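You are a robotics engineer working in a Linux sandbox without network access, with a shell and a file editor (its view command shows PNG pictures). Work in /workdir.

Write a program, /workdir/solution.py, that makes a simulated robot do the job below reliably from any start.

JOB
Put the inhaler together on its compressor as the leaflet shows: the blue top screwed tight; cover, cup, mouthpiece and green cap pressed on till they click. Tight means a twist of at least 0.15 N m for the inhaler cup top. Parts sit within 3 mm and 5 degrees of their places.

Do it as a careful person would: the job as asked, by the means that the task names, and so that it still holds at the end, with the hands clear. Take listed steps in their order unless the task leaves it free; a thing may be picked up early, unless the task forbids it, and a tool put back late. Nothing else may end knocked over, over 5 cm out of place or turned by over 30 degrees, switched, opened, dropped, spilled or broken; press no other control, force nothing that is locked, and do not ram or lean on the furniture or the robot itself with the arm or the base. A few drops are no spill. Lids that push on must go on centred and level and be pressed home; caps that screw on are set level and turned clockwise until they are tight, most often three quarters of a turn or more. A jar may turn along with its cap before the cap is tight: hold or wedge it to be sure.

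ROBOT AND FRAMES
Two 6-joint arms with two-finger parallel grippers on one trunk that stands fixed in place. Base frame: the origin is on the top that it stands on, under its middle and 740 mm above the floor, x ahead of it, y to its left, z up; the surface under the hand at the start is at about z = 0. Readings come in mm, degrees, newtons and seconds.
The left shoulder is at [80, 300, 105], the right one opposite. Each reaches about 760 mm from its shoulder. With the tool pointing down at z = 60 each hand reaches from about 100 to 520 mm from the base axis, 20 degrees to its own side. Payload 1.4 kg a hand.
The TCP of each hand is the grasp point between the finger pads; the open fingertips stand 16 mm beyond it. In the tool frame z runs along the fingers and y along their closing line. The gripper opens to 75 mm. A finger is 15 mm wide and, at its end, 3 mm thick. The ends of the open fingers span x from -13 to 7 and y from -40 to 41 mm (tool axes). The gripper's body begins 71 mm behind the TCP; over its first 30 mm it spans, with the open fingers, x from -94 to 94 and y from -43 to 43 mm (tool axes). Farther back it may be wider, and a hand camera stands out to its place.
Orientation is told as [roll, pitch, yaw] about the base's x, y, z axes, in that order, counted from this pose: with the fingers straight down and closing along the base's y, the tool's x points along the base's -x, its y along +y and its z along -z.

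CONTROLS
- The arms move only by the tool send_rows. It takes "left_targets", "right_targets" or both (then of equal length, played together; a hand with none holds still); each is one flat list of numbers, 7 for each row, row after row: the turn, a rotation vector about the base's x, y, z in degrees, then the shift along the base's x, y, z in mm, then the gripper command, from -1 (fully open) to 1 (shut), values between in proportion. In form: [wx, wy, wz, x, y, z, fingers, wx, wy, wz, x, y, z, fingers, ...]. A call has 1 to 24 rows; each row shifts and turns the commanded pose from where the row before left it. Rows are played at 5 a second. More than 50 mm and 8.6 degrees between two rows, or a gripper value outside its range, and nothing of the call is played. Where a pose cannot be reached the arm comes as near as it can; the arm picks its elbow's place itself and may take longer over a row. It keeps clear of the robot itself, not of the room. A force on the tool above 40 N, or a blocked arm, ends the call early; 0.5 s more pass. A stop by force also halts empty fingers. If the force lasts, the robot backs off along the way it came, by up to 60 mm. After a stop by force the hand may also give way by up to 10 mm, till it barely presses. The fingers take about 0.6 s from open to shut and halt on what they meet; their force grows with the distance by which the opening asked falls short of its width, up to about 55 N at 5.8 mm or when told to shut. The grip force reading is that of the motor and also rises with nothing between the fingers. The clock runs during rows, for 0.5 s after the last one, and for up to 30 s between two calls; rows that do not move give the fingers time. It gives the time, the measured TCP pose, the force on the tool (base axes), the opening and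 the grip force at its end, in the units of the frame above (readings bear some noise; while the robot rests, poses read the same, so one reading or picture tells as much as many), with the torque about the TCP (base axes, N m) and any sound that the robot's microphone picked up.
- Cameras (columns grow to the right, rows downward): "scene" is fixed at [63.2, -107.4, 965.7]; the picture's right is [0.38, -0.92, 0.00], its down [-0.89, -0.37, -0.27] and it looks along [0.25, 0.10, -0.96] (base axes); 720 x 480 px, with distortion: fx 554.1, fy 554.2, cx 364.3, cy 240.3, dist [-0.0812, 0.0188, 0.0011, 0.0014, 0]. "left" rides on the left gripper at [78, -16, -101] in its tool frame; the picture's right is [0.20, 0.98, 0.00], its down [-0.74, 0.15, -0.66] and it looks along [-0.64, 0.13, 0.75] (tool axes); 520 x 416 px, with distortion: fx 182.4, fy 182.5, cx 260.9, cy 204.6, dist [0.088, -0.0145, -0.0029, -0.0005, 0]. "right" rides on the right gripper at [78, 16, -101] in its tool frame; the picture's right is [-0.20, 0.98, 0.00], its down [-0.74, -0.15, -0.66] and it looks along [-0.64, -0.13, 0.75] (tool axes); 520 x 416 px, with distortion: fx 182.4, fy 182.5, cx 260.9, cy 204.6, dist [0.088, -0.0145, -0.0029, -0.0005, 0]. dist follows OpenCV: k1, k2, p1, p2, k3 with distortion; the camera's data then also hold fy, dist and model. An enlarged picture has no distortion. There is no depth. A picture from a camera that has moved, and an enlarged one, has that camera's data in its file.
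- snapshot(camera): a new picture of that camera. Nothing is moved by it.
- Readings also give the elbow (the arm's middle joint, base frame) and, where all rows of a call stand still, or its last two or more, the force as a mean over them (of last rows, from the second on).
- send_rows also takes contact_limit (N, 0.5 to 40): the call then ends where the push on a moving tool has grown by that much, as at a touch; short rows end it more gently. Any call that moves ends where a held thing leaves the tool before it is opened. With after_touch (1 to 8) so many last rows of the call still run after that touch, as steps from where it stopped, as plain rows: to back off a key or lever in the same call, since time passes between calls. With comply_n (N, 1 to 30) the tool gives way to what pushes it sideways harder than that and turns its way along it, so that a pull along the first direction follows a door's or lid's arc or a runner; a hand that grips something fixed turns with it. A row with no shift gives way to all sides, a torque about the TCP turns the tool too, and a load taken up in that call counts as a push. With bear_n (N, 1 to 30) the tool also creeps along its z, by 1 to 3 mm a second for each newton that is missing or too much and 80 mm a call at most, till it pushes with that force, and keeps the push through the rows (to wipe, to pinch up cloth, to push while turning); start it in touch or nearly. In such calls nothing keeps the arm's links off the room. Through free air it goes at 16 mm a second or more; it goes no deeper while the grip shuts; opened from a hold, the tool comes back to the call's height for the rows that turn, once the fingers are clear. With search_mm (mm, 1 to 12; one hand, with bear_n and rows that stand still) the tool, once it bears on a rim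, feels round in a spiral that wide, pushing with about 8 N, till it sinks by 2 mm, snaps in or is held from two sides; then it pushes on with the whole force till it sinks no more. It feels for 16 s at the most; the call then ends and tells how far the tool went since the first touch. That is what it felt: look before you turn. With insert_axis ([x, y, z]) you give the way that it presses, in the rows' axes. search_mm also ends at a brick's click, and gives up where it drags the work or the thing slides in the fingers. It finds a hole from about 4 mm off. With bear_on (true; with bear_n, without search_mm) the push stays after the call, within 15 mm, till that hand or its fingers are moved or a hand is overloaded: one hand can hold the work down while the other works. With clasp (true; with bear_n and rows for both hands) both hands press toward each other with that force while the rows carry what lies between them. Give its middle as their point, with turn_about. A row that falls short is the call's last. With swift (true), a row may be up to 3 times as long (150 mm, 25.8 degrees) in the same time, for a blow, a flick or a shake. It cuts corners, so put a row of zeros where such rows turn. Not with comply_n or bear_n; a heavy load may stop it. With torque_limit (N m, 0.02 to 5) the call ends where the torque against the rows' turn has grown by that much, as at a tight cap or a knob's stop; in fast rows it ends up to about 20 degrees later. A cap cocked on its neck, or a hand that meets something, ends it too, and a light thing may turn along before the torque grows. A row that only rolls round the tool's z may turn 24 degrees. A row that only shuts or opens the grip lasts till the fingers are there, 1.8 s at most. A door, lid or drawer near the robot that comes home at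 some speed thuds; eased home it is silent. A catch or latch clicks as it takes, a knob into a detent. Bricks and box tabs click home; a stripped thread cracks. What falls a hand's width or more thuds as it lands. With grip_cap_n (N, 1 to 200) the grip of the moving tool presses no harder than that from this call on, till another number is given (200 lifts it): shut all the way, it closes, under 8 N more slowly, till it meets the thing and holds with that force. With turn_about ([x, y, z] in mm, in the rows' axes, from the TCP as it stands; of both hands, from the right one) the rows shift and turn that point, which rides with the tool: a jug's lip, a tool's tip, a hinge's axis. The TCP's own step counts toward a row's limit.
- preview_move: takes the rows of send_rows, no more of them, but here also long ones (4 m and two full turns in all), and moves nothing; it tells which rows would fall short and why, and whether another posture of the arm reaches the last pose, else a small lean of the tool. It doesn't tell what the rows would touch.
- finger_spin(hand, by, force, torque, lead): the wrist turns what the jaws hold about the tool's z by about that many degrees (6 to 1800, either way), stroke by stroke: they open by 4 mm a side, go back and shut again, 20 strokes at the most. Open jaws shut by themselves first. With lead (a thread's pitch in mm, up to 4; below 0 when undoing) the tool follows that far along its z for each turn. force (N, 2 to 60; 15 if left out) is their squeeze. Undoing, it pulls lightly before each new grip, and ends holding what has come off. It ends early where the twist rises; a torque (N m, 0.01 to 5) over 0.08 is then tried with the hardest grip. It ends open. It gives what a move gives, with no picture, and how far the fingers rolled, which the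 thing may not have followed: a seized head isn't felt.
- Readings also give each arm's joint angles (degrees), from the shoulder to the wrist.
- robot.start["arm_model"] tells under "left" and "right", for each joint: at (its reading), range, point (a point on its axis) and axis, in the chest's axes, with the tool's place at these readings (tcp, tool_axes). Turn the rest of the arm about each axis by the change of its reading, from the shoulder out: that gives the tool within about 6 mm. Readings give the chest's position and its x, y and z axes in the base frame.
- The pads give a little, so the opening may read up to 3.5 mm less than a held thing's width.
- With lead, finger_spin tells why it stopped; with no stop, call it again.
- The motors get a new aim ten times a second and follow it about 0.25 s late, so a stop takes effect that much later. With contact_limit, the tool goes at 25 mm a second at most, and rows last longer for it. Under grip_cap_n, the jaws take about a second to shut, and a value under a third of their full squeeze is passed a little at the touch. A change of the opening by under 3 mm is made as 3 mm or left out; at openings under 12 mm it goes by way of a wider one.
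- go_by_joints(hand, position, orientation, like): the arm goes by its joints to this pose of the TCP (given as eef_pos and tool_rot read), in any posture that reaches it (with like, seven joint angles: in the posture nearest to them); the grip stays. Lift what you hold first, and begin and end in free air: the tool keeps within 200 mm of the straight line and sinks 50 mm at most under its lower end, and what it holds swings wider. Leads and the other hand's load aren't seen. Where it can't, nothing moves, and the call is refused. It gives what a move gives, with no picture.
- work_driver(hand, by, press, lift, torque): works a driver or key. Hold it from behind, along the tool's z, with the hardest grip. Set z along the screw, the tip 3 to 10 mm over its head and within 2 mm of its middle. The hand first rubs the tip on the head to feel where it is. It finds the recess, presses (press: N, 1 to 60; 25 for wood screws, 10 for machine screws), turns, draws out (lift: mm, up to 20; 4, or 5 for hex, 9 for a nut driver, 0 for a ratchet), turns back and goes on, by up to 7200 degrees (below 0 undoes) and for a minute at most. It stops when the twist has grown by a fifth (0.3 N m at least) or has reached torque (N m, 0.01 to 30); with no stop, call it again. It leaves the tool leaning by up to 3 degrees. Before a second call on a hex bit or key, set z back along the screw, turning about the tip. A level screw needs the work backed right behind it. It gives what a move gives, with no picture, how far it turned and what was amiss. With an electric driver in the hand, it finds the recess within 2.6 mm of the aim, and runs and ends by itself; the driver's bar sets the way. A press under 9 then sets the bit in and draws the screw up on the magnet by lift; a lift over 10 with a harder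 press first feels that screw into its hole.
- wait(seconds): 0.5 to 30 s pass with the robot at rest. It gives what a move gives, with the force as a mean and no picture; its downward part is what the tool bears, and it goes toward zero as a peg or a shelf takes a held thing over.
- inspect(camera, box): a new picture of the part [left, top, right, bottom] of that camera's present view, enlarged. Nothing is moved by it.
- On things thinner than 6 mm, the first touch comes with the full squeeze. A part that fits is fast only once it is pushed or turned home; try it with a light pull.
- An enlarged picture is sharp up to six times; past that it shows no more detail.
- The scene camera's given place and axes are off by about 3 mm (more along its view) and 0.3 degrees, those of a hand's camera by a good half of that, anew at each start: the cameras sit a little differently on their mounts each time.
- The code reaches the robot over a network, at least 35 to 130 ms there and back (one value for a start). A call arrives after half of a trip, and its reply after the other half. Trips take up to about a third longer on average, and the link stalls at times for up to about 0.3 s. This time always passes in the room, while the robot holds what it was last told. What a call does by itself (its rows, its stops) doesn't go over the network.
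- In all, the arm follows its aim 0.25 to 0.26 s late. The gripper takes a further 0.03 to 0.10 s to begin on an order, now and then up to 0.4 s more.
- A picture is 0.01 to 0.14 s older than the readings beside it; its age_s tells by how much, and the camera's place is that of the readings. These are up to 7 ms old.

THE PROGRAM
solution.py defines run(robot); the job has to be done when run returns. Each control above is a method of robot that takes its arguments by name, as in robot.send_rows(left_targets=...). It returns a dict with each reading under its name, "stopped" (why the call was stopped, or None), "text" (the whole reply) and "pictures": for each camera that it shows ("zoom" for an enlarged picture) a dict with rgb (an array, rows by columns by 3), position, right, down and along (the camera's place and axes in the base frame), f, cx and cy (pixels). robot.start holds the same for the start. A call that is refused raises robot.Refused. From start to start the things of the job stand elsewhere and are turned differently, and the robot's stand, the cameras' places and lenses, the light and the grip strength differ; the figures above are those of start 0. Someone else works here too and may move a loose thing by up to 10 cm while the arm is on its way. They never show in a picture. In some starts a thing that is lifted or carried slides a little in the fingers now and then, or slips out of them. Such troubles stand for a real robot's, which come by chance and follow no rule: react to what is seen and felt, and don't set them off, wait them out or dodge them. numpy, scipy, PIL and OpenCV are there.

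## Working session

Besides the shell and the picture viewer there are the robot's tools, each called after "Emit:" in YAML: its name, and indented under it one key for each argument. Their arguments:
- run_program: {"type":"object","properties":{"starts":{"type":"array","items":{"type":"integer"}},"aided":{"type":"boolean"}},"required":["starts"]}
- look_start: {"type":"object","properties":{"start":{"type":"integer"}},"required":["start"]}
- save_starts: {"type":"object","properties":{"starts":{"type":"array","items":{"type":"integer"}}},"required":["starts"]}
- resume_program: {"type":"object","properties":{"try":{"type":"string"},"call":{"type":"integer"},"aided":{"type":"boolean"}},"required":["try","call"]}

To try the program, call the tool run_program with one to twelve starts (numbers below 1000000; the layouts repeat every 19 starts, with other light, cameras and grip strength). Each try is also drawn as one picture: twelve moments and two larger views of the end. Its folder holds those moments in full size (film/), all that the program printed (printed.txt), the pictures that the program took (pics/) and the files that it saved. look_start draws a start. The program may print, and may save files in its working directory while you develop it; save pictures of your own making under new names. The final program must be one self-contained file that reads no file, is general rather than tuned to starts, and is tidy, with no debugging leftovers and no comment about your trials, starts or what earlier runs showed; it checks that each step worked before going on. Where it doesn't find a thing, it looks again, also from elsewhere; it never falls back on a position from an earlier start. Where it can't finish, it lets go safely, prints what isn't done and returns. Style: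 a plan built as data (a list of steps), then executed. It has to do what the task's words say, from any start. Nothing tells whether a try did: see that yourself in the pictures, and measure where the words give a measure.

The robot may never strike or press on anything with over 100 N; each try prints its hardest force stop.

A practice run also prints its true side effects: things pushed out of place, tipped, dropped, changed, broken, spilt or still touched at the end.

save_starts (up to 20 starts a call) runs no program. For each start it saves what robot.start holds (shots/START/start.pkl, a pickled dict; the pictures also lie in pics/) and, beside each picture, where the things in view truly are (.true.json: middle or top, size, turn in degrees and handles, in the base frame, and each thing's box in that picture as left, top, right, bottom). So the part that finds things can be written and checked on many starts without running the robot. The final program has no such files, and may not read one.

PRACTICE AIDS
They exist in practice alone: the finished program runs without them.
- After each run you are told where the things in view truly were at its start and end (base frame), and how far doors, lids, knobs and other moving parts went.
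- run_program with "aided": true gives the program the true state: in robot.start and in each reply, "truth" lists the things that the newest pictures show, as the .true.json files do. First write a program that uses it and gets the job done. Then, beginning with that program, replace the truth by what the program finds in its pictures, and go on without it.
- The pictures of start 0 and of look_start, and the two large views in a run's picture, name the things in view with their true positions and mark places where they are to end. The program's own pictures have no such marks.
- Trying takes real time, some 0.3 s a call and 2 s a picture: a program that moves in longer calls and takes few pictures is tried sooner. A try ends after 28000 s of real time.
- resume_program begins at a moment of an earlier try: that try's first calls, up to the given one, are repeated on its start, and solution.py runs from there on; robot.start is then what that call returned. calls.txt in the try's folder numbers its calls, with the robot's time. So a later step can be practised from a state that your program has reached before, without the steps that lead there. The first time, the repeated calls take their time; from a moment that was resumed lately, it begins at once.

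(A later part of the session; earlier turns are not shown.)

```bash
cd /workdir; cat src/job.py
```

```text
# ---------------------------------------------------------------- the steps

Held = namedtuple("Held", "name grip width seated unseen", defaults=[False])
LOOKOUTS = ((70, 12, (290, 340, 140)), (0, 15, (290, 290, 150)), (-35, 20, (260, 170, 160)),
            (-80, 25, (320, 170, 170)), (-125, 20, (220, 170, 150)))
ASIDES = np.array([(0, 0), (0, 0), (0, 0), (1.8, 0), (-1.8, 0), (0, 1.8), (0, -1.8), (0, 0), (3.5, 0), (-3.5, 0)])
TRIES, TIGHT = 9, 0.25


class Job:
    def __init__(self, robot):
        self.rig, self.world = Rig(robot), World()
        self.eyes, self.arms = Eyes(self.rig, self.world), list(self.rig.arms.values())
        self.asides = None

    @property
    def clicked(self):
        return self.rig.clicks > 0

    # moving about and searching

    def parkings(self, arm):
        """The posture out of the way that hides least from the scene camera, and one that shows the rest."""
        postures = [np.r_[swivel, PARKED[arm.hand][1:]] for swivel in range(-110, 1, 5)]
        eye = self.eyes.lenses["scene"].eye
        hidden = np.array([robot_screen(arm.hand, q)[0].hides(eye, WORK_AREA) for q in postures])
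        best = np.argmin(hidden.mean(1) + [abs(q[0] + 70) / 8000 for q in postures])
        return postures[best], postures[np.argmin((hidden * (0.1 + hidden[best])).sum(1))]

    def travel(self, arm, goal):
        arm.go(route(self.world, arm, goal), pace=1.1 if arm.held else 1.4)
        arm.take_aim()

    def park(self, arm, choice=0):
        goal = self.parkings(arm)[choice]
        if np.abs(arm.q - goal).max() > 5:
            self.travel(arm, goal)

    def get_ready(self):
        for arm in self.arms:
            arm.take_aim()
            arm.go([arm.joints_at(shifted(arm.tool, (-60, 0, 20))), self.parkings(arm)[0]], pace=1.4)

    def vantages(self):
        """Cameras to look from, each brought into place as it is asked for."""
        for choice in (0, 1):
            for arm in self.arms:
                self.park(arm, choice)
            yield "scene"
        for arm in self.arms:
            s = SIDE[arm.hand]
            for yaw, lean, (x, y, z) in LOOKOUTS:
                q = arm.joints_at(pose(tool_axes(yaw * s, lean), (x, y * s, z)))
                if np.min(clearance(self.world, arm, q[None], arm.width)) > 20:
                    self.travel(arm, q)
                    yield arm.hand
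            self.park(arm)

    def search(self, *names):
        def missing():
            return [name for name in names if name not in self.world.places or name in self.world.doubted]

        self.eyes.hunches = {}
        for camera in self.vantages() if missing() else ():
            self.eyes.survey(camera, missing())
            if not missing():
                return
        for name, hunch in self.eyes.hunches.items():
            self.world.put(name, hunch.T)
        if missing():
            raise Setback("not found: " + ", ".join(missing()))

    # handling a part

    def reach_for(self, move, part):
        """Bring the hand before a part, opened so wide that its camera sees it."""
        arm = move.arm
        self.park(self.rig.arms[OTHER[arm.hand]])
        arm.width = min(75.0, move.width + part.play + GAPE)
        self.travel(arm, arm.joints_at(backed(move.pick, STANDOFF)))

    def grasp(self, name, planner):
        """Shut the fingers on a part in the way that a planner finds best."""
        part, world, missed = PARTS[name], self.world, None
        for _ in range(4):
            self.search(name)
            if missed and gap(missed.start, world.places[name])[0] < 25:
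                world.shunned.append(missed.pick)
                missed.arm.doubt = missed.arm.doubt + 4 * DRIFT
            move = planner(world, self.arms, name)
            arm, was = move.arm, move.start
            world.put(name, was)
            self.reach_for(move, part)
            missed = None if self.eyes.check_part(arm, name) else move
            if not missed and np.all(np.less(gap(was, world.righted(name)), (10, 10))):
                break
        else:
            raise Setback(f"the {name} keeps eluding the hand")
        place, seated = world.righted(name), world.on_seat(name)
        pick = place @ inv(was) @ move.pick
        arm.width = move.width + part.play
        arm.go(arm.line(backed(pick, STANDOFF * 0.6), pick), pace=0.6)
        arm.trim(np.zeros(3), pick[:3, 3], 0.8)
        grip = pose((inv(move.pick) @ was)[:3, :3], apply(inv(arm.tool), place[:3, 3]))
        world.handled[name] += 1
        world.doubted.add(name)
        arm.fingers(0.0, part.squeeze)
        widths = holds_of(name).widths
        arm.held = Held(name, grip, widths[np.argmin(np.abs(widths - 1.2 - arm.read("opening")))], seated)
        arm.check_hold()
        del world.places[name]
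        return move

    def take(self, name):
        """Pick a part up in a way that brings it nearer to its seat."""
        move = self.grasp(name, plan_move)
        arm = move.arm
        arm.go(arm.line(shifted(arm.tool, UP * lift_for(self.world, name, move.start))), pace=0.7)
        arm.held = arm.held._replace(seated=False)
        self.eyes.check_grip(arm)
        return move

    def let_go(self, arm):
        """Open the fingers and draw the hand back. A part that is left on its seat is looked at."""
        held, arm.held = arm.held, None
        self.world.put(held.name, arm.tool @ held.grip)
        self.world.doubted.add(held.name)
        arm.fingers(held.width + PARTS[held.name].play)
        arm.go(arm.line(backed(arm.tool, STANDOFF)), pace=0.7)
        if held.seated:
            self.eyes.check_seat(arm, held.name)

    def set_down(self, move):
        arm, name = move.arm, move.arm.held.name
        self.travel(arm, arm.joints_at(shifted(move.goal @ inv(arm.held.grip), UP * 25)))
        self.eyes.get_bearings(arm)
        self.eyes.check_grip(arm)
        if move.has_slid():
            raise Setback(f"the {name} has slid in the fingers")
        arm.follow(arm.line(shifted(move.goal @ inv(arm.held.grip), -UP * 1.5)), pace=0.4)
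        self.let_go(arm)
        self.world.put(name, move.goal)

    def line_up(self, move, goal):
        """Hold the part just over the rim of its seat, where a dip of the shoulder will lead it in."""
        arm, name = move.arm, move.arm.held.name
        part = PARTS[name]
        rim = goal[:3, 3] + UP * (part.sink - 1)
        for _ in range(5):
            self.eyes.sight_seat(arm, name)
            if move.has_slid():
                raise Setback(f"the {name} has slid in the fingers")
            held, origin = arm.tool @ arm.held.grip, arm.held.grip[:3, 3]
            slant = arm.rates(origin)[1] / arm.rates(origin)[1, 2]
            over, askew = held[2, 3] - goal[2, 3], gap(held, goal)[1] > 1.6
            miss = math.dist(held[:3, 3], rim + slant * (held[2, 3] - rim[2]))
            if miss < 0.6 and over < part.sink + 7.5 and not askew:
                return
            height = part.sink + 4 if miss < 3 and over < part.clear + 9 else part.clear + 6
            wanted = pose(goal[:3, :3], rim + slant * (goal[2, 3] + height - rim[2]))
            if askew or gap(held, wanted)[0] > 3.5:
                arm.go(arm.line(wanted @ inv(arm.held.grip)), pace=0.5)
            arm.trim(origin, wanted[:3, 3], 0.45)
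        if miss > 3 or math.hypot(*(apply(arm.tool, origin) - wanted[:3, 3])[:2]) > 1.5:
            raise Setback(f"the {name} can't be lined up")

    def settle(self, arm, goal):
        """Lower a part that is lined up, stirring it where it catches. Gives whether it went in."""
        part, origin = PARTS[arm.held.name], arm.held.grip[:3, 3]

        def height():
            return (apply(arm.tool, origin) - goal[:3, 3])[2]

        bottom = max(part.sink - 10.0, 0.0)
        entered = part.rise + 3 if part.stroke else (part.sink + bottom - 1) / 2
        arm.dip(origin, height() - bottom)
        for sideways in (0.7, 1.4, 2.2):
            if height() > entered:
                arm.stir(origin, sideways, 5.0 * part.clicks)
        if height() > entered:
            return False
        arm.follow(arm.line(shifted(goal @ inv(arm.held.grip), UP * part.rise * 0.3)), pace=0.3)
        return part.clicks or height() < part.rise + 3

    def lower(self, move):
        """Look at the seat from above, then lower the part onto it. Where it lands on a rim, try a little aside."""
        arm, goal, name = move.arm, move.goal, move.arm.held.name
        part, self.rig.clicks = PARTS[name], 0
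        tool, low = goal @ inv(arm.held.grip), part.clear + HOVER
        heights = np.linspace(np.clip(DECK + 55 - camera_height(tool), low, 90), low, 5)
        postures = arm.joints_at(shifted(tool, np.outer(heights, UP)))
        self.travel(arm, postures[np.argmax(np.minimum(joint_room(postures), 3.0))])
        ahead = unit((goal[:3, 3] - apply(arm.tool, self.eyes.mounts[arm.hand][:3, 3])) * (1, 1, 0))
        for _ in range(3):
            tried = shifted(goal, next(self.asides) @ np.array([ahead, np.cross(UP, ahead)]))
            self.line_up(move, tried)
            if self.settle(arm, tried):
                arm.held = arm.held._replace(seated=True)
                return
            arm.follow(arm.line(shifted(tried @ inv(arm.held.grip), UP * (part.sink + 5))), pace=0.5)
        arm.doubt = arm.doubt + 2 * DRIFT
        raise Setback(f"the {name} doesn't go onto its seat")

    def insert(self, name):
        """Take a part, change the hold on the way if need be, and lower it onto its seat."""
        for _ in range(5):
            move = None if any(arm.held for arm in self.arms) else self.take(name)
            if not move or move.has_slid(3.0, 5.0):
                move = plan_move(self.world, self.arms, name)
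            if move.final:
                self.lower(move)
                return move
            self.set_down(move)
        raise Setback(f"no good hold on the {name}")

    def face(self, arm, sweep, within):
        """Turn a held part clockwise on its seat, look, and make up for a small miss. Gives what is left to turn."""
        name = arm.held.name
        for _ in range(0 if PARTS[name].round else 4):
            if abs(sweep) > within:
                way = arm.arc(arm.tool, self.world.seat(name)[:3, 3], sweep)
                arm.follow(way, pace=0.8, lead=lead_for(arm.hand, way[-1], -UP * 3.0), torque_limit=TIGHT)
            self.eyes.check_seat(arm, name)
            sweep = self.world.yaw_left(name, arm.tool @ arm.held.grip)
            if not within < abs(sweep) < 10:
                break
        return sweep

    def press(self, arm):
        """Push the held part straight down, harder and harder till it clicks."""
        name, origin, clicks = arm.held.name, arm.held.grip[:3, 3], self.rig.clicks
        start = apply(arm.tool, origin)
        arm.follow(arm.line(shifted(arm.tool, -UP * max(start[2] - self.world.seat(name)[2, 3], 1.0))), pace=0.3)
        eased, lead = arm.aim, lead_for(arm.hand, arm.q, -UP, apply(arm.told, origin))
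        for force in range(6, 28, 3):
            if self.rig.clicks > clicks or math.hypot(*(apply(arm.tool, origin) - start)[:2]) > 15:
                break
            arm.play(np.linspace(arm.aim, eased + lead * force, 4)[[1, 2, 3, 3]],
                     grip_cap_n=max(PARTS[name].squeeze, 1.5 * force))
            if force in (21, 24) and self.rig.clicks == clicks:
                arm.stir(origin, 2.0, 0.0)
        arm.play(np.linspace(arm.aim, eased, 6)[[1, 2, 3, 4, 5, 5]])
        if not self.clicked:
            raise Setback(f"the {name} doesn't click")

    def stroke(self, arm, first, axis, sweep, pace=1.2, push=0.0):
        """Turn the tool clockwise about an upright axis, till the twist rises at the most. Gives the way it took."""
        way = arm.arc(first, axis, sweep)
        try:
            arm.follow(way[1:], pace, lead=lead_for(arm.hand, way[-1], -UP * push), torque_limit=TIGHT)
        except Setback:
            arm.follow(arm.line(turned(arm.tool, -UP * 7.0, axis)), pace=0.4)
        return way[:1 + np.argmin(np.linalg.norm(way - arm.q, axis=1))]

    def twist_released(self, arm, axis, width):
        """Open the fingers. The twist that leaves the arm is the one that the part had borne."""
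        def twist():
            return (arm.read("ft_torque") + np.cross(arm.tool[:3, 3] - axis, arm.read("contact_force")) / 1000)[2]

        borne = twist()
        arm.play([arm.aim], width)
        arm.play([arm.aim] * 3)
        return borne - twist()

    # the three ways to fit a part; each takes up the work where an earlier attempt left it

    def set_in(self, name):
        if not self.world.is_home(name):
            self.let_go(self.insert(name).arm)

    def press_on(self, name):
        """A part that has to face a certain way is set on loosely, then taken anew from above and turned."""
        part, world = PARTS[name], self.world
        if not (world.stands(name, part.sink - 1.5) or self.clicked and world.on_seat(name)):
            arm = self.insert(name).arm
            if part.round and not self.clicked:
                self.press(arm)
            self.let_go(arm)
        for _ in range(7):
            if self.clicked and world.is_home(name):
                return
            if self.clicked and not world.stands(name, part.sink):
                world.doubted.add(name)
            down = self.clicked and world.stands(name, SEATED)
            move = self.grasp(name, plan_turn)
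            if abs(self.face(move.arm, move.sweep, 1.2)) < 10 and move.final and not down:
                self.press(move.arm)
                self.face(move.arm, 0.0, 2.5)
            self.let_go(move.arm)
        if not self.clicked:
            raise Setback(f"the {name} doesn't click")

    def screw_on(self, name):
        """Start the thread, then turn stroke by stroke. The grip slips before anything else can give."""
        part, world = PARTS[name], self.world
        axis = world.seat(name)[:3, 3]
        if not world.stands(name, part.rise + 3):
            move = self.insert(name)
            first = shifted(move.goal @ inv(move.arm.held.grip), UP * part.rise * 0.3)
            self.stroke(move.arm, first, axis, part.stroke, push=2.0)
            self.let_go(move.arm)
        for squeeze in (20.0, 20.0, 26.0, 32.0):
            move = plan_turn(world, self.arms, name)
            arm, width, rise = move.arm, move.width + part.play, move.start[2, 3] - axis[2]
            lowest = shifted(move.pick, -UP * rise)
            self.reach_for(move, part)
            self.eyes.check_seat(arm, name)
            arm.width = width
            arm.go(arm.line(move.pick), pace=0.7)
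            for _ in range(int(rise / PITCH * 360 / move.sweep) + 3):
                arm.fingers(0.0, squeeze)
                rise = max(0.0, rise - PITCH * move.sweep / 360)
                way = self.stroke(arm, shifted(lowest, UP * rise), axis, move.sweep, 1.2 if rise > 1.5 else 0.6)
                twist = self.twist_released(arm, axis, width)
                arm.go(way[::-1], pace=1.5)
                if twist > TIGHT:
                    break
            arm.go(arm.line(backed(arm.tool, STANDOFF)), pace=0.7)
            self.eyes.check_seat(arm, name)
            if twist > TIGHT and world.is_home(name):
                return
        raise Setback(f"the {name} doesn't get tight")

    # checking and trying again

    def recover(self):
        """Get the hands clear after a setback. A part that is on its seat is left there, another stays in the hand."""
        for arm in self.arms:
            with contextlib.suppress(*MISHAPS):
                if arm.held and arm.held.seated:
                    self.let_go(arm)
                elif arm.held:
                    arm.fingers(0.0, PARTS[arm.held.name].squeeze)
                    arm.check_hold()
            with contextlib.suppress(*MISHAPS):
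                if not arm.held:
                    arm.fingers(max(arm.width, arm.read("opening") + 10, 30))
                if np.any(np.less(clearance(self.world, arm, arm.q[None], arm.width), [[60], [20]])):
                    arm.go(arm.line(shifted(arm.tool, UP * 30) if arm.held else backed(arm.tool, STANDOFF)), pace=0.6)

    def carry_out(self, name, action):
        """One step of the plan: do it, check it, and try again after a setback."""
        self.rig.clicks, self.asides, self.world.shunned = 0, itertools.cycle(ASIDES), []
        for attempt in range(TRIES):
            try:
                self.search("compressor", *([] if any(arm.held for arm in self.arms) else [name]))
                action(self, name)
                if not self.world.is_home(name):
                    raise Setback(f"the {name} isn't home")
                self.world.fitted.append(name)
                self.world.put(name, self.world.seat(name))
                return
            except MISHAPS as mishap:
                print(f"{name}: {mishap}; trying again")
                self.world.shunned += [arm.tool for arm in self.arms]
                self.recover()
                if attempt % 3 == 2:
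                    self.put_aside()
        raise Setback(f"the {name} could not be fitted")

    def put_aside(self):
        """Set down what a hand still holds."""
        for arm in self.arms * 3:
            with contextlib.suppress(*MISHAPS):
                if arm.held:
                    self.set_down(plan_drop(self.world, arm))

    def stand_down(self):
        self.put_aside()
        for arm in self.arms:
            with contextlib.suppress(*MISHAPS):
                self.park(arm)


PLAN = [
    ("filter", Job.set_in),
    ("cover", Job.press_on),
    ("cup", Job.press_on),
    ("cone", Job.set_in),
    ("top", Job.screw_on),
    ("mouthpiece", Job.press_on),
    ("cap", Job.press_on),
]


def run(robot):
    job = Job(robot)
    try:
        job.get_ready()
        with contextlib.suppress(*MISHAPS):
            job.search("compressor", *PARTS)
        for name, action in PLAN:
            job.carry_out(name, action)
    except MISHAPS as mishap:
        print(f"Stopped: {mishap}.")
    job.stand_down()
    left = [name for name, _ in PLAN if name not in job.world.fitted]
    print("Not fitted: " + ", ".join(left) if left else "The inhaler is put together.")
```

```bash
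cd /workdir; grep -n "DONE" runs/027_start64/log.txt | cut -c1-100; awk '/DONE mouthpiece/{f=1} f' runs/027_start64/log.txt | grep -vE "wide|close|trim" | cut -c1-210 | head -150
```

```text
45:[  98.1] DONE filter real 138
89:[ 196.9] DONE cover real 255
130:[ 319.3] DONE cup real 390
155:[ 379.2] DONE cone real 450
206:[ 664.9] DONE top real 864
260:[ 777.0] DONE mouthpiece real 1032
[ 777.0] DONE mouthpiece real 1032
[ 777.0] plan cap left via [230.  80.   8.] tilt 0 w 28.8 alpha 20 h 19 q [-47  -1 138  64  81  27] [ 71  11 121  54 110 -78] 4.6s
[ 798.4]  recognise cap 0.81 [157.9 351.4   6.1] tilt 1 dir -51 0.8s ov154 cap true [157.0, 352.0, 7.0] yaw 135.0 tilt 0 z [0.0, 13.0]
[ 803.3]   atpick [ 0.3 -0.3 -0. ] F [ 0.6  0.1 -0.7]
[ 808.2]   grip cap sup 0.31/0.35/MULTI0.51 n 122 [-9.6  3.1  5.8] [ -1.2 -31.7  -0.4] op 28.1 20.7 ov155
[ 808.2] plan cap left final w 28.8 alpha 52 h 27 q [-46  -5 135  70  83  29] [ 21  23  82  65  41 107] 8.5s
[ 822.5]   grip cap sup 0.42/0.45/0.45 n 105 [-1.6  1.   1. ] [-0.3 -3.3 -0.2] op 28.1 21.6 
[ 822.5]   above l FAIL sup 0.10 n 54 [ 0.1 -0.1 -0.3] [ 0.  0. -0.] err [-0.  -0.6  0.3 -2.5  0.4 -0.8 -9.4  0.8  0.3] ov159
[ 822.5] seat cap miss [-4.1  1.6 14.6] tilt 5.5  ERR 2.8 -0.9 -10.8 truetilt 31
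[ 839.2]   grip cap sup 0.43/0.45/0.45 n 104 [ 0.7 -0.1 -0.3] [0.2 1.4 0.2] op 28.1 20.8 
[ 839.2]   above l FAIL sup 0.09 n 52 [ 0.1  0.1 -0. ] [-0.  0. -0.] err [ 0.  -0.7  0.3 -2.5  0.4 -0.9 -9.5  0.8  0.5] ov163
[ 839.2] seat cap miss [ 0.1 -0.9 14.7] tilt 1.5  ERR 3.3 -0.9 -10.7 truetilt 35
[ 851.9]   grip cap sup 0.43/0.44/0.44 n 109 [-0.7  0.1  0.6] [ 0.2 -3.   0.3] op 28.1 21.3 
[ 851.9]   above l FAIL sup 0.08 n 53 [-0.3 -0.2 -0. ] [ 0.  -0.1  0. ] err [ 0.1 -0.7  0.4 -2.6  0.4 -0.9 -9.5  0.8  0.9] ov167
[ 851.9] seat cap miss [-0.5 -1.1 12.3] tilt 2.7  ERR 3.6 -0.3 -12.1 truetilt 36
[ 861.8]   grip cap sup 0.46/0.46/0.46 n 106 [-0.7  0.   0.7] [-0.4 -1.4 -0.9] op 28.1 20.8 
[ 861.8]   above l FAIL sup 0.07 n 54 [-0.4 -0.3 -0.4] [ 0.1 -0.1 -0. ] err [ 0.1 -0.7  0.4 -2.6  0.4 -0.8 -9.6  0.7  0.7] ov171
[ 861.8] seat cap miss [-0.2 -1.2 11.7] tilt 1.3  ERR 4.7 -0.1 -12.7 truetilt 39
[ 869.7]   grip cap sup 0.44/0.44/0.44 n 106 [ 0.1  0.  -0.1] [-0.2 -0.2 -0.5] op 28.1 20.5 
[ 869.7]   above l FAIL sup 0.07 n 52 [0.3 0.5 0.2] [-0.  0.  0.] err [ 0.  -0.7  0.4 -2.6  0.4 -0.8 -9.7  0.7  0.8] ov175
[ 869.7] seat cap miss [ 0.3 -0.4 11.1] tilt 2.4  ERR 4.3 -0.8 -12.3 truetilt 38
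[ 886.0] SETBACK the cap can't be lined up
[ 886.0] cap: the cap can't be lined up; trying again
[ 891.7] plan cap left final w 28.8 alpha 58 h 29 q [ 19  22  76  69  33 106] [ 19  22  87  58  33 106] 6.3s
[ 898.7]   grip cap sup 0.49/0.49/0.49 n 103 [-0.4  0.1  0.2] [-0.2 -3.  -0.6] op 28.1 20.6 
[ 898.7]   above l FAIL sup 0.07 n 53 [-0.  -0.  -0.1] [0. 0. 0.] err [ 0.  -0.7  0.4 -2.6  0.4 -0.8 -9.8  0.6  0.7] ov179
[ 898.7] seat cap miss [ 1.8 -0.7 19.2] tilt 3.5  ERR 4.6 -0.4 -13.2 truetilt 39
[ 908.7]   grip cap sup 0.49/0.49/0.49 n 110 [-0.1  0.  -0.2] [-0.  -3.  -0.1] op 28.1 20.5 
[ 908.7]   above l FAIL sup 0.08 n 54 [0.1 0.1 0.2] [-0.  0.  0.] err [ 0.  -0.7  0.4 -2.7  0.4 -0.8 -9.9  0.6  0.8] ov183
[ 908.7] seat cap miss [-1.1 -0.4 16.3] tilt 3.3  ERR 6.0 -0.0 -13.2 truetilt 42
[ 920.1]   grip cap sup 0.50/0.48/0.50 n 108 [-0.  -0.  -0.1] [-0.1 -1.1 -0.4] op 28.1 20.7 
[ 920.1]   above l FAIL sup 0.08 n 53 [0.3 0.5 0.2] [-0.   0.1  0. ] err [  0.   -0.7   0.5  -2.7   0.4  -0.8 -10.    0.6   0.9] ov187
[ 920.1] seat cap miss [-0.5 -0.4 13.3] tilt 0.5  ERR 6.8 -0.3 -12.1 truetilt 46
[ 927.9]   grip cap sup 0.49/0.50/0.50 n 109 [ 0.1  0.  -0.1] [ 0.1 -0.1  0.3] op 28.1 21.0 
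[ 927.9]   above l FAIL sup 0.07 n 54 [0.1 0.1 0.2] [0.  0.1 0. ] err [  0.   -0.7   0.5  -2.7   0.4  -0.8 -10.    0.6   1. ] ov191
[ 927.9] seat cap miss [-0.4 -0.4 15.3] tilt 0.5  ERR 6.8 -0.4 -12.1 truetilt 47
[ 942.1]   grip cap sup 0.51/0.49/0.51 n 109 [ 0.1 -0.  -0. ] [-0.   0.2 -0. ] op 28.1 20.8 
[ 942.1]   above l FAIL sup 0.06 n 54 [0.4 0.3 0.1] [-0.   0.1  0. ] err [  0.   -0.7   0.5  -2.7   0.4  -0.8 -10.    0.5   1. ] ov195
[ 942.1] seat cap miss [ 0.4 -0.  13.4] tilt 1.0  ERR 6.5 -0.3 -12.0 truetilt 46
[ 955.6]   push dip [ 0.6 -0.1  1.2] F [-3.1 -1.  -0.3] op 28.1
[ 958.0]   push line [-0.1  0.   0.7] F [5.4 0.  1.8] op 28.1
[ 959.5]   push line [ 0.4 -0.4  0.8] F [3.3 0.2 2.1] op 28.1
[ 960.9]   push 6 [ 1.   3.  -8.8] F [-1.5  0.8  4.2] op 28.1
[ 962.3]   push 9 [ -0.9   5.6 -14.5] F [-0.9  1.9  8.5] op 28.1
[ 963.8]   push 12 [ -2.3   6.1 -19.4] F [-1.8  4.1  9.7] op 28.1
[ 965.2]   push 15 [ -2.3   6.8 -20.9] F [-3.1  3.6 10.9] op 28.1
[ 966.6]   push 18 [ -2.4   7.7 -22.8] F [-3.3  5.4 13.7] op 28.1
[ 968.2]   push 21 [ -2.    9.4 -26.3] F [-1.8  2.7 17.8] op 28.1
[ 972.0]   push stir [ -0.9  13.7 -38.4] F [-1.8  2.9 15.5] op 28.1
[ 973.5]   push 24 [  1.5  28.8 -90.2] F [ 1.8  2.6 13.6] op 27.8
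[ 977.3]   push stir [  2.   30.  -92.7] F [ 2.   0.  12.4] op 27.8
[ 979.1]   push 27 [  1.3   9.  -28.2] F [-0.2  4.  -3.7] op 27.8
[ 979.1] SETBACK the cap doesn't click
[ 979.1] cap: the cap doesn't click; trying again
[ 983.0] onseat cap none ov199 cap true [395.0, 58.0, 83.0] yaw 115.0 tilt 180 z [76.0, 89.0]
[ 983.0] onseat cap none ov200 ov201 cap true [395.0, 58.0, 83.0] yaw 115.0 tilt 180 z [76.0, 89.0]
[ 983.0] SETBACK the cap isn't on its seat
[ 997.4] onseat cap none ov202 cap true [395.0, 58.0, 83.0] yaw 115.0 tilt 180 z [76.0, 89.0]
[ 997.4]  recognise cap 0.70 [396.8  59.5  82.2] tilt 1 dir -89 0.4s ov203 cap true [395.0, 58.0, 83.0] yaw 115.0 tilt 180 z [76.0, 89.0]
[ 997.4] plan cap left final w 28.8 alpha 50 h 19 q [ 27   5 118  16  66 -22] [ 53  17  78  56 130  46] 1.8s
[1009.2]  recognise cap 0.08 [386.5  94.3  89. ] tilt 90 dir 43 0.2s ov205 cap true [395.0, 58.0, 83.0] yaw 115.0 tilt 180 z [76.0, 89.0]
[1009.2]  recognise cap 0.24 [426.3  89.2  82.5] tilt 4 dir -115 0.3s ov206 cap true [395.0, 58.0, 83.0] yaw 115.0 tilt 180 z [76.0, 89.0]
[1020.2] onseat cap none ov207 cap true [395.0, 58.0, 83.0] yaw 115.0 tilt 180 z [76.0, 89.0]
[1020.2]  recognise cap 0.69 [396.8  59.6  82.2] tilt 1 dir -83 0.4s ov208 cap true [395.0, 58.0, 83.0] yaw 115.0 tilt 180 z [76.0, 89.0]
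[1020.2] plan cap left final w 28.8 alpha 50 h 19 q [ 27   5 116  17  66 -22] [ 53  17  77  56 130  47] 1.1s
[1032.0]  recognise cap 0.06 [385.8  95.3  92.9] tilt 90 dir -137 0.2s ov210 cap true [395.0, 58.0, 83.0] yaw 115.0 tilt 180 z [76.0, 89.0]
[1032.0]  recognise cap 0.26 [433.1  84.3  83.3] tilt 4 dir 27 0.3s ov211 cap true [395.0, 58.0, 83.0] yaw 115.0 tilt 180 z [76.0, 89.0]
[1043.5] onseat cap none ov212 cap true [395.0, 58.0, 83.0] yaw 115.0 tilt 180 z [76.0, 89.0]
[1043.5]  recognise cap 0.69 [396.8  59.6  82.2] tilt 1 dir -97 0.4s ov213 cap true [395.0, 58.0, 83.0] yaw 115.0 tilt 180 z [76.0, 89.0]
[1043.5] plan cap left final w 28.8 alpha 50 h 19 q [ 27   5 117  16  66 -22] [ 53  17  76  56 130  46] 1.1s
[1055.4]  recognise cap 0.06 [386.9  92.4  88. ] tilt 90 dir 38 0.4s ov215 cap true [395.0, 58.0, 83.0] yaw 115.0 tilt 180 z [76.0, 89.0]
[1055.4]  recognise cap 0.25 [432.7  84.   83.7] tilt 3 dir 18 0.5s ov216 cap true [395.0, 58.0, 83.0] yaw 115.0 tilt 180 z [76.0, 89.0]
[1067.3] onseat cap none ov217 cap true [395.0, 58.0, 83.0] yaw 115.0 tilt 180 z [76.0, 89.0]
[1067.3]  recognise cap 0.70 [396.8  59.5  82.2] tilt 1 dir -99 0.5s ov218 cap true [395.0, 58.0, 83.0] yaw 115.0 tilt 180 z [76.0, 89.0]
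[1067.3]  recognise cap 0.29 [485.1  37.4  82. ] tilt 4 dir -18 0.3s ov219 cap true [395.0, 58.0, 83.0] yaw 115.0 tilt 180 z [76.0, 89.0]
[1072.7] onseat cap none ov220 cap true [395.0, 58.0, 83.0] yaw 115.0 tilt 180 z [76.0, 89.0]
[1072.7]  recognise cap 0.69 [396.8  59.6  82.2] tilt 1 dir -88 0.4s ov221 cap true [395.0, 58.0, 83.0] yaw 115.0 tilt 180 z [76.0, 89.0]
[1072.7]  recognise cap 0.31 [485.1  37.4  81.9] tilt 3 dir -1 0.3s ov222 cap true [395.0, 58.0, 83.0] yaw 115.0 tilt 180 z [76.0, 89.0]
[1079.4] onseat cap none ov225 cap true [395.0, 58.0, 83.0] yaw 115.0 tilt 180 z [76.0, 89.0]
[1086.0] onseat cap none ov227 cap true [395.0, 58.0, 83.0] yaw 115.0 tilt 180 z [76.0, 89.0]
[1091.6] onseat cap none ov229 cap true [395.0, 58.0, 83.0] yaw 115.0 tilt 180 z [76.0, 89.0]
[1096.9] onseat cap none ov231 cap true [395.0, 58.0, 83.0] yaw 115.0 tilt 180 z [76.0, 89.0]
[1102.3] onseat cap none ov233 cap true [395.0, 58.0, 83.0] yaw 115.0 tilt 180 z [76.0, 89.0]
[1119.0] onseat cap none ov236 cap true [395.0, 58.0, 83.0] yaw 115.0 tilt 180 z [76.0, 89.0]
[1125.4] onseat cap none ov238 cap true [395.0, 58.0, 83.0] yaw 115.0 tilt 180 z [76.0, 89.0]
[1130.6] onseat cap none ov240 cap true [395.0, 58.0, 83.0] yaw 115.0 tilt 180 z [76.0, 89.0]
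[1135.9] onseat cap none ov242 cap true [395.0, 58.0, 83.0] yaw 115.0 tilt 180 z [76.0, 89.0]
[1141.3] onseat cap none ov244 cap true [395.0, 58.0, 83.0] yaw 115.0 tilt 180 z [76.0, 89.0]
[1154.6] plan cap left final w 28.8 alpha 50 h 19 q [ 27   6 117  16  66 -22] [ 53  18  76  57 130  46] 1.1s
[1165.3]  recognise cap 0.07 [386.   94.3  88.3] tilt 90 dir 40 0.2s ov246 cap true [395.0, 58.0, 83.0] yaw 115.0 tilt 180 z [76.0, 89.0]
[1165.3]  recognise cap 0.25 [432.4  84.7  83.6] tilt 5 dir 33 0.3s ov247 cap true [395.0, 58.0, 83.0] yaw 115.0 tilt 180 z [76.0, 89.0]
[1165.3] SETBACK the cap keeps eluding the hand
[1165.3] cap: the cap keeps eluding the hand; trying again
[1182.5] onseat cap none ov248 cap true [395.0, 58.0, 83.0] yaw 115.0 tilt 180 z [76.0, 89.0]
[1182.5]  recognise cap 0.69 [396.8  59.6  82.2] tilt 1 dir -101 0.4s ov249 cap true [395.0, 58.0, 83.0] yaw 115.0 tilt 180 z [76.0, 89.0]
[1182.5]  recognise cap 0.30 [485.   37.6  82. ] tilt 3 dir -59 0.3s ov250 cap true [395.0, 58.0, 83.0] yaw 115.0 tilt 180 z [76.0, 89.0]
[1190.5] onseat cap none ov251 cap true [395.0, 58.0, 83.0] yaw 115.0 tilt 180 z [76.0, 89.0]
[1190.5]  recognise cap 0.70 [396.8  59.5  82.2] tilt 1 dir -92 0.4s ov252 cap true [395.0, 58.0, 83.0] yaw 115.0 tilt 180 z [76.0, 89.0]
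[1190.5]  recognise cap 0.30 [485.4  37.5  81.6] tilt 4 dir -25 0.3s ov253 cap true [395.0, 58.0, 83.0] yaw 115.0 tilt 180 z [76.0, 89.0]
[1197.1] onseat cap none ov256 cap true [395.0, 58.0, 83.0] yaw 115.0 tilt 180 z [76.0, 89.0]
[1204.0] onseat cap none ov258 cap true [395.0, 58.0, 83.0] yaw 115.0 tilt 180 z [76.0, 89.0]
[1209.6] onseat cap none ov260 cap true [395.0, 58.0, 83.0] yaw 115.0 tilt 180 z [76.0, 89.0]
[1214.9] onseat cap none ov262 cap true [395.0, 58.0, 83.0] yaw 115.0 tilt 180 z [76.0, 89.0]
[1220.2] onseat cap none ov264 cap true [395.0, 58.0, 83.0] yaw 115.0 tilt 180 z [76.0, 89.0]
[1237.4] onseat cap none ov267 cap true [395.0, 58.0, 83.0] yaw 115.0 tilt 180 z [76.0, 89.0]
[1243.8] onseat cap none ov269 cap true [395.0, 58.0, 83.0] yaw 115.0 tilt 180 z [76.0, 89.0]
[1249.0] onseat cap none ov271 cap true [395.0, 58.0, 83.0] yaw 115.0 tilt 180 z [76.0, 89.0]
[1254.3] onseat cap none ov273 cap true [395.0, 58.0, 83.0] yaw 115.0 tilt 180 z [76.0, 89.0]
[1259.7] onseat cap none ov275 cap true [395.0, 58.0, 83.0] yaw 115.0 tilt 180 z [76.0, 89.0]
[1273.0] plan cap left final w 28.8 alpha 50 h 19 q [ 27   6 117  16  66 -22] [ 53  18  76  57 130  46] 1.1s
[1283.7]  recognise cap 0.08 [385.9  95.   89.3] tilt 91 dir 43 0.2s ov277 cap true [395.0, 58.0, 83.0] yaw 115.0 tilt 180 z [76.0, 89.0]
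[1283.7]  recognise cap 0.29 [432.3  84.6  84.7] tilt 19 dir -7 0.3s ov278 cap true [395.0, 58.0, 83.0] yaw 115.0 tilt 180 z [76.0, 89.0]
[1295.5] onseat cap none ov279 cap true [395.0, 58.0, 83.0] yaw 115.0 tilt 180 z [76.0, 89.0]
[1295.5]  recognise cap 0.69 [396.8  59.5  82.2] tilt 1 dir -89 0.4s ov280 cap true [395.0, 58.0, 83.0] yaw 115.0 tilt 180 z [76.0, 89.0]
[1295.5]  recognise cap 0.29 [485.1  37.3  82. ] tilt 4 dir -53 0.3s ov281 cap true [395.0, 58.0, 83.0] yaw 115.0 tilt 180 z [76.0, 89.0]
[1300.8] onseat cap none ov282 cap true [395.0, 58.0, 83.0] yaw 115.0 tilt 180 z [76.0, 89.0]
[1300.8]  recognise cap 0.69 [396.8  59.5  82.2] tilt 1 dir -96 0.4s ov283 cap true [395.0, 58.0, 83.0] yaw 115.0 tilt 180 z [76.0, 89.0]
[1300.8]  recognise cap 0.31 [485.1  37.5  82. ] tilt 4 dir -51 0.3s ov284 cap true [395.0, 58.0, 83.0] yaw 115.0 tilt 180 z [76.0, 89.0]
[1307.4] onseat cap none ov287 cap true [395.0, 58.0, 83.0] yaw 115.0 tilt 180 z [76.0, 89.0]
[1314.0] onseat cap none ov289 cap true [395.0, 58.0, 83.0] yaw 115.0 tilt 180 z [76.0, 89.0]
[1319.6] onseat cap none ov291 cap true [395.0, 58.0, 83.0] yaw 115.0 tilt 180 z [76.0, 89.0]
[1324.9] onseat cap none ov293 cap true [395.0, 58.0, 83.0] yaw 115.0 tilt 180 z [76.0, 89.0]
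[1330.2] onseat cap none ov295 cap true [395.0, 58.0, 83.0] yaw 115.0 tilt 180 z [76.0, 89.0]
[1346.9] onseat cap none ov298 cap true [395.0, 58.0, 83.0] yaw 115.0 tilt 180 z [76.0, 89.0]
[1353.3] onseat cap none ov300 cap true [395.0, 58.0, 83.0] yaw 115.0 tilt 180 z [76.0, 89.0]
[1358.6] onseat cap none ov302 cap true [395.0, 58.0, 83.0] yaw 115.0 tilt 180 z [76.0, 89.0]
[1363.9] onseat cap none ov304 cap true [395.0, 58.0, 83.0] yaw 115.0 tilt 180 z [76.0, 89.0]
[1369.3] onseat cap none ov306 cap true [395.0, 58.0, 83.0] yaw 115.0 tilt 180 z [76.0, 89.0]
[1382.6] plan cap left final w 28.8 alpha 50 h 19 q [ 27   6 117  16  66 -22] [ 53  18  76  57 130  46] 1.1s
[1393.3]  recognise cap 0.07 [388.5  92.1  90.3] tilt 90 dir -137 0.2s ov308 cap true [395.0, 58.0, 83.0] yaw 115.0 tilt 180 z [76.0, 89.0]
[1393.3]  recognise cap 0.26 [432.   84.4  83.6] tilt 5 dir 30 0.3s ov309 cap true [395.0, 58.0, 83.0] yaw 115.0 tilt 180 z [76.0, 89.0]
[1405.1] onseat cap none ov310 cap true [395.0, 58.0, 83.0] yaw 115.0 tilt 180 z [76.0, 89.0]
[1405.1]  recognise cap 0.69 [396.8  59.5  82.2] tilt 1 dir -101 0.4s ov311 cap true [395.0, 58.0, 83.0] yaw 115.0 tilt 180 z [76.0, 89.0]
[1405.1]  recognise cap 0.30 [485.1  37.6  82. ] tilt 5 dir -33 0.3s ov312 cap true [395.0, 58.0, 83.0] yaw 115.0 tilt 180 z [76.0, 89.0]
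[1410.6] onseat cap none ov313 cap true [395.0, 58.0, 83.0] yaw 115.0 tilt 180 z [76.0, 89.0]
[1410.6]  recognise cap 0.69 [396.8  59.5  82.2] tilt 1 dir -98 0.4s ov314 cap true [395.0, 58.0, 83.0] yaw 115.0 tilt 180 z [76.0, 89.0]
[1410.6]  recognise cap 0.31 [485.   37.7  82. ] tilt 7 dir -59 0.3s ov315 cap true [395.0, 58.0, 83.0] yaw 115.0 tilt 180 z [76.0, 89.0]
[1417.3] onseat cap none ov318 cap true [395.0, 58.0, 83.0] yaw 115.0 tilt 180 z [76.0, 89.0]
[1423.9] onseat cap none ov320 cap true [395.0, 58.0, 83.0] yaw 115.0 tilt 180 z [76.0, 89.0]
[1429.4] onseat cap none ov322 cap true [395.0, 58.0, 83.0] yaw 115.0 tilt 180 z [76.0, 89.0]
[1434.7] onseat cap none ov324 cap true [395.0, 58.0, 83.0] yaw 115.0 tilt 180 z [76.0, 89.0]
[1440.1] onseat cap none ov326 cap true [395.0, 58.0, 83.0] yaw 115.0 tilt 180 z [76.0, 89.0]
[1456.8] onseat cap none ov329 cap true [395.0, 58.0, 83.0] yaw 115.0 tilt 180 z [76.0, 89.0]
[1463.2] onseat cap none ov331 cap true [395.0, 58.0, 83.0] yaw 115.0 tilt 180 z [76.0, 89.0]
[1468.5] onseat cap none ov333 cap true [395.0, 58.0, 83.0] yaw 115.0 tilt 180 z [76.0, 89.0]
[1473.8] onseat cap none ov335 cap true [395.0, 58.0, 83.0] yaw 115.0 tilt 180 z [76.0, 89.0]
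[1479.2] onseat cap none ov337 cap true [395.0, 58.0, 83.0] yaw 115.0 tilt 180 z [76.0, 89.0]
[1492.5] SETBACK not found: cap
[1492.5] cap: not found: cap; trying again
[1495.2] onseat cap none ov338 cap true [395.0, 58.0, 83.0] yaw 115.0 tilt 180 z [76.0, 89.0]
```

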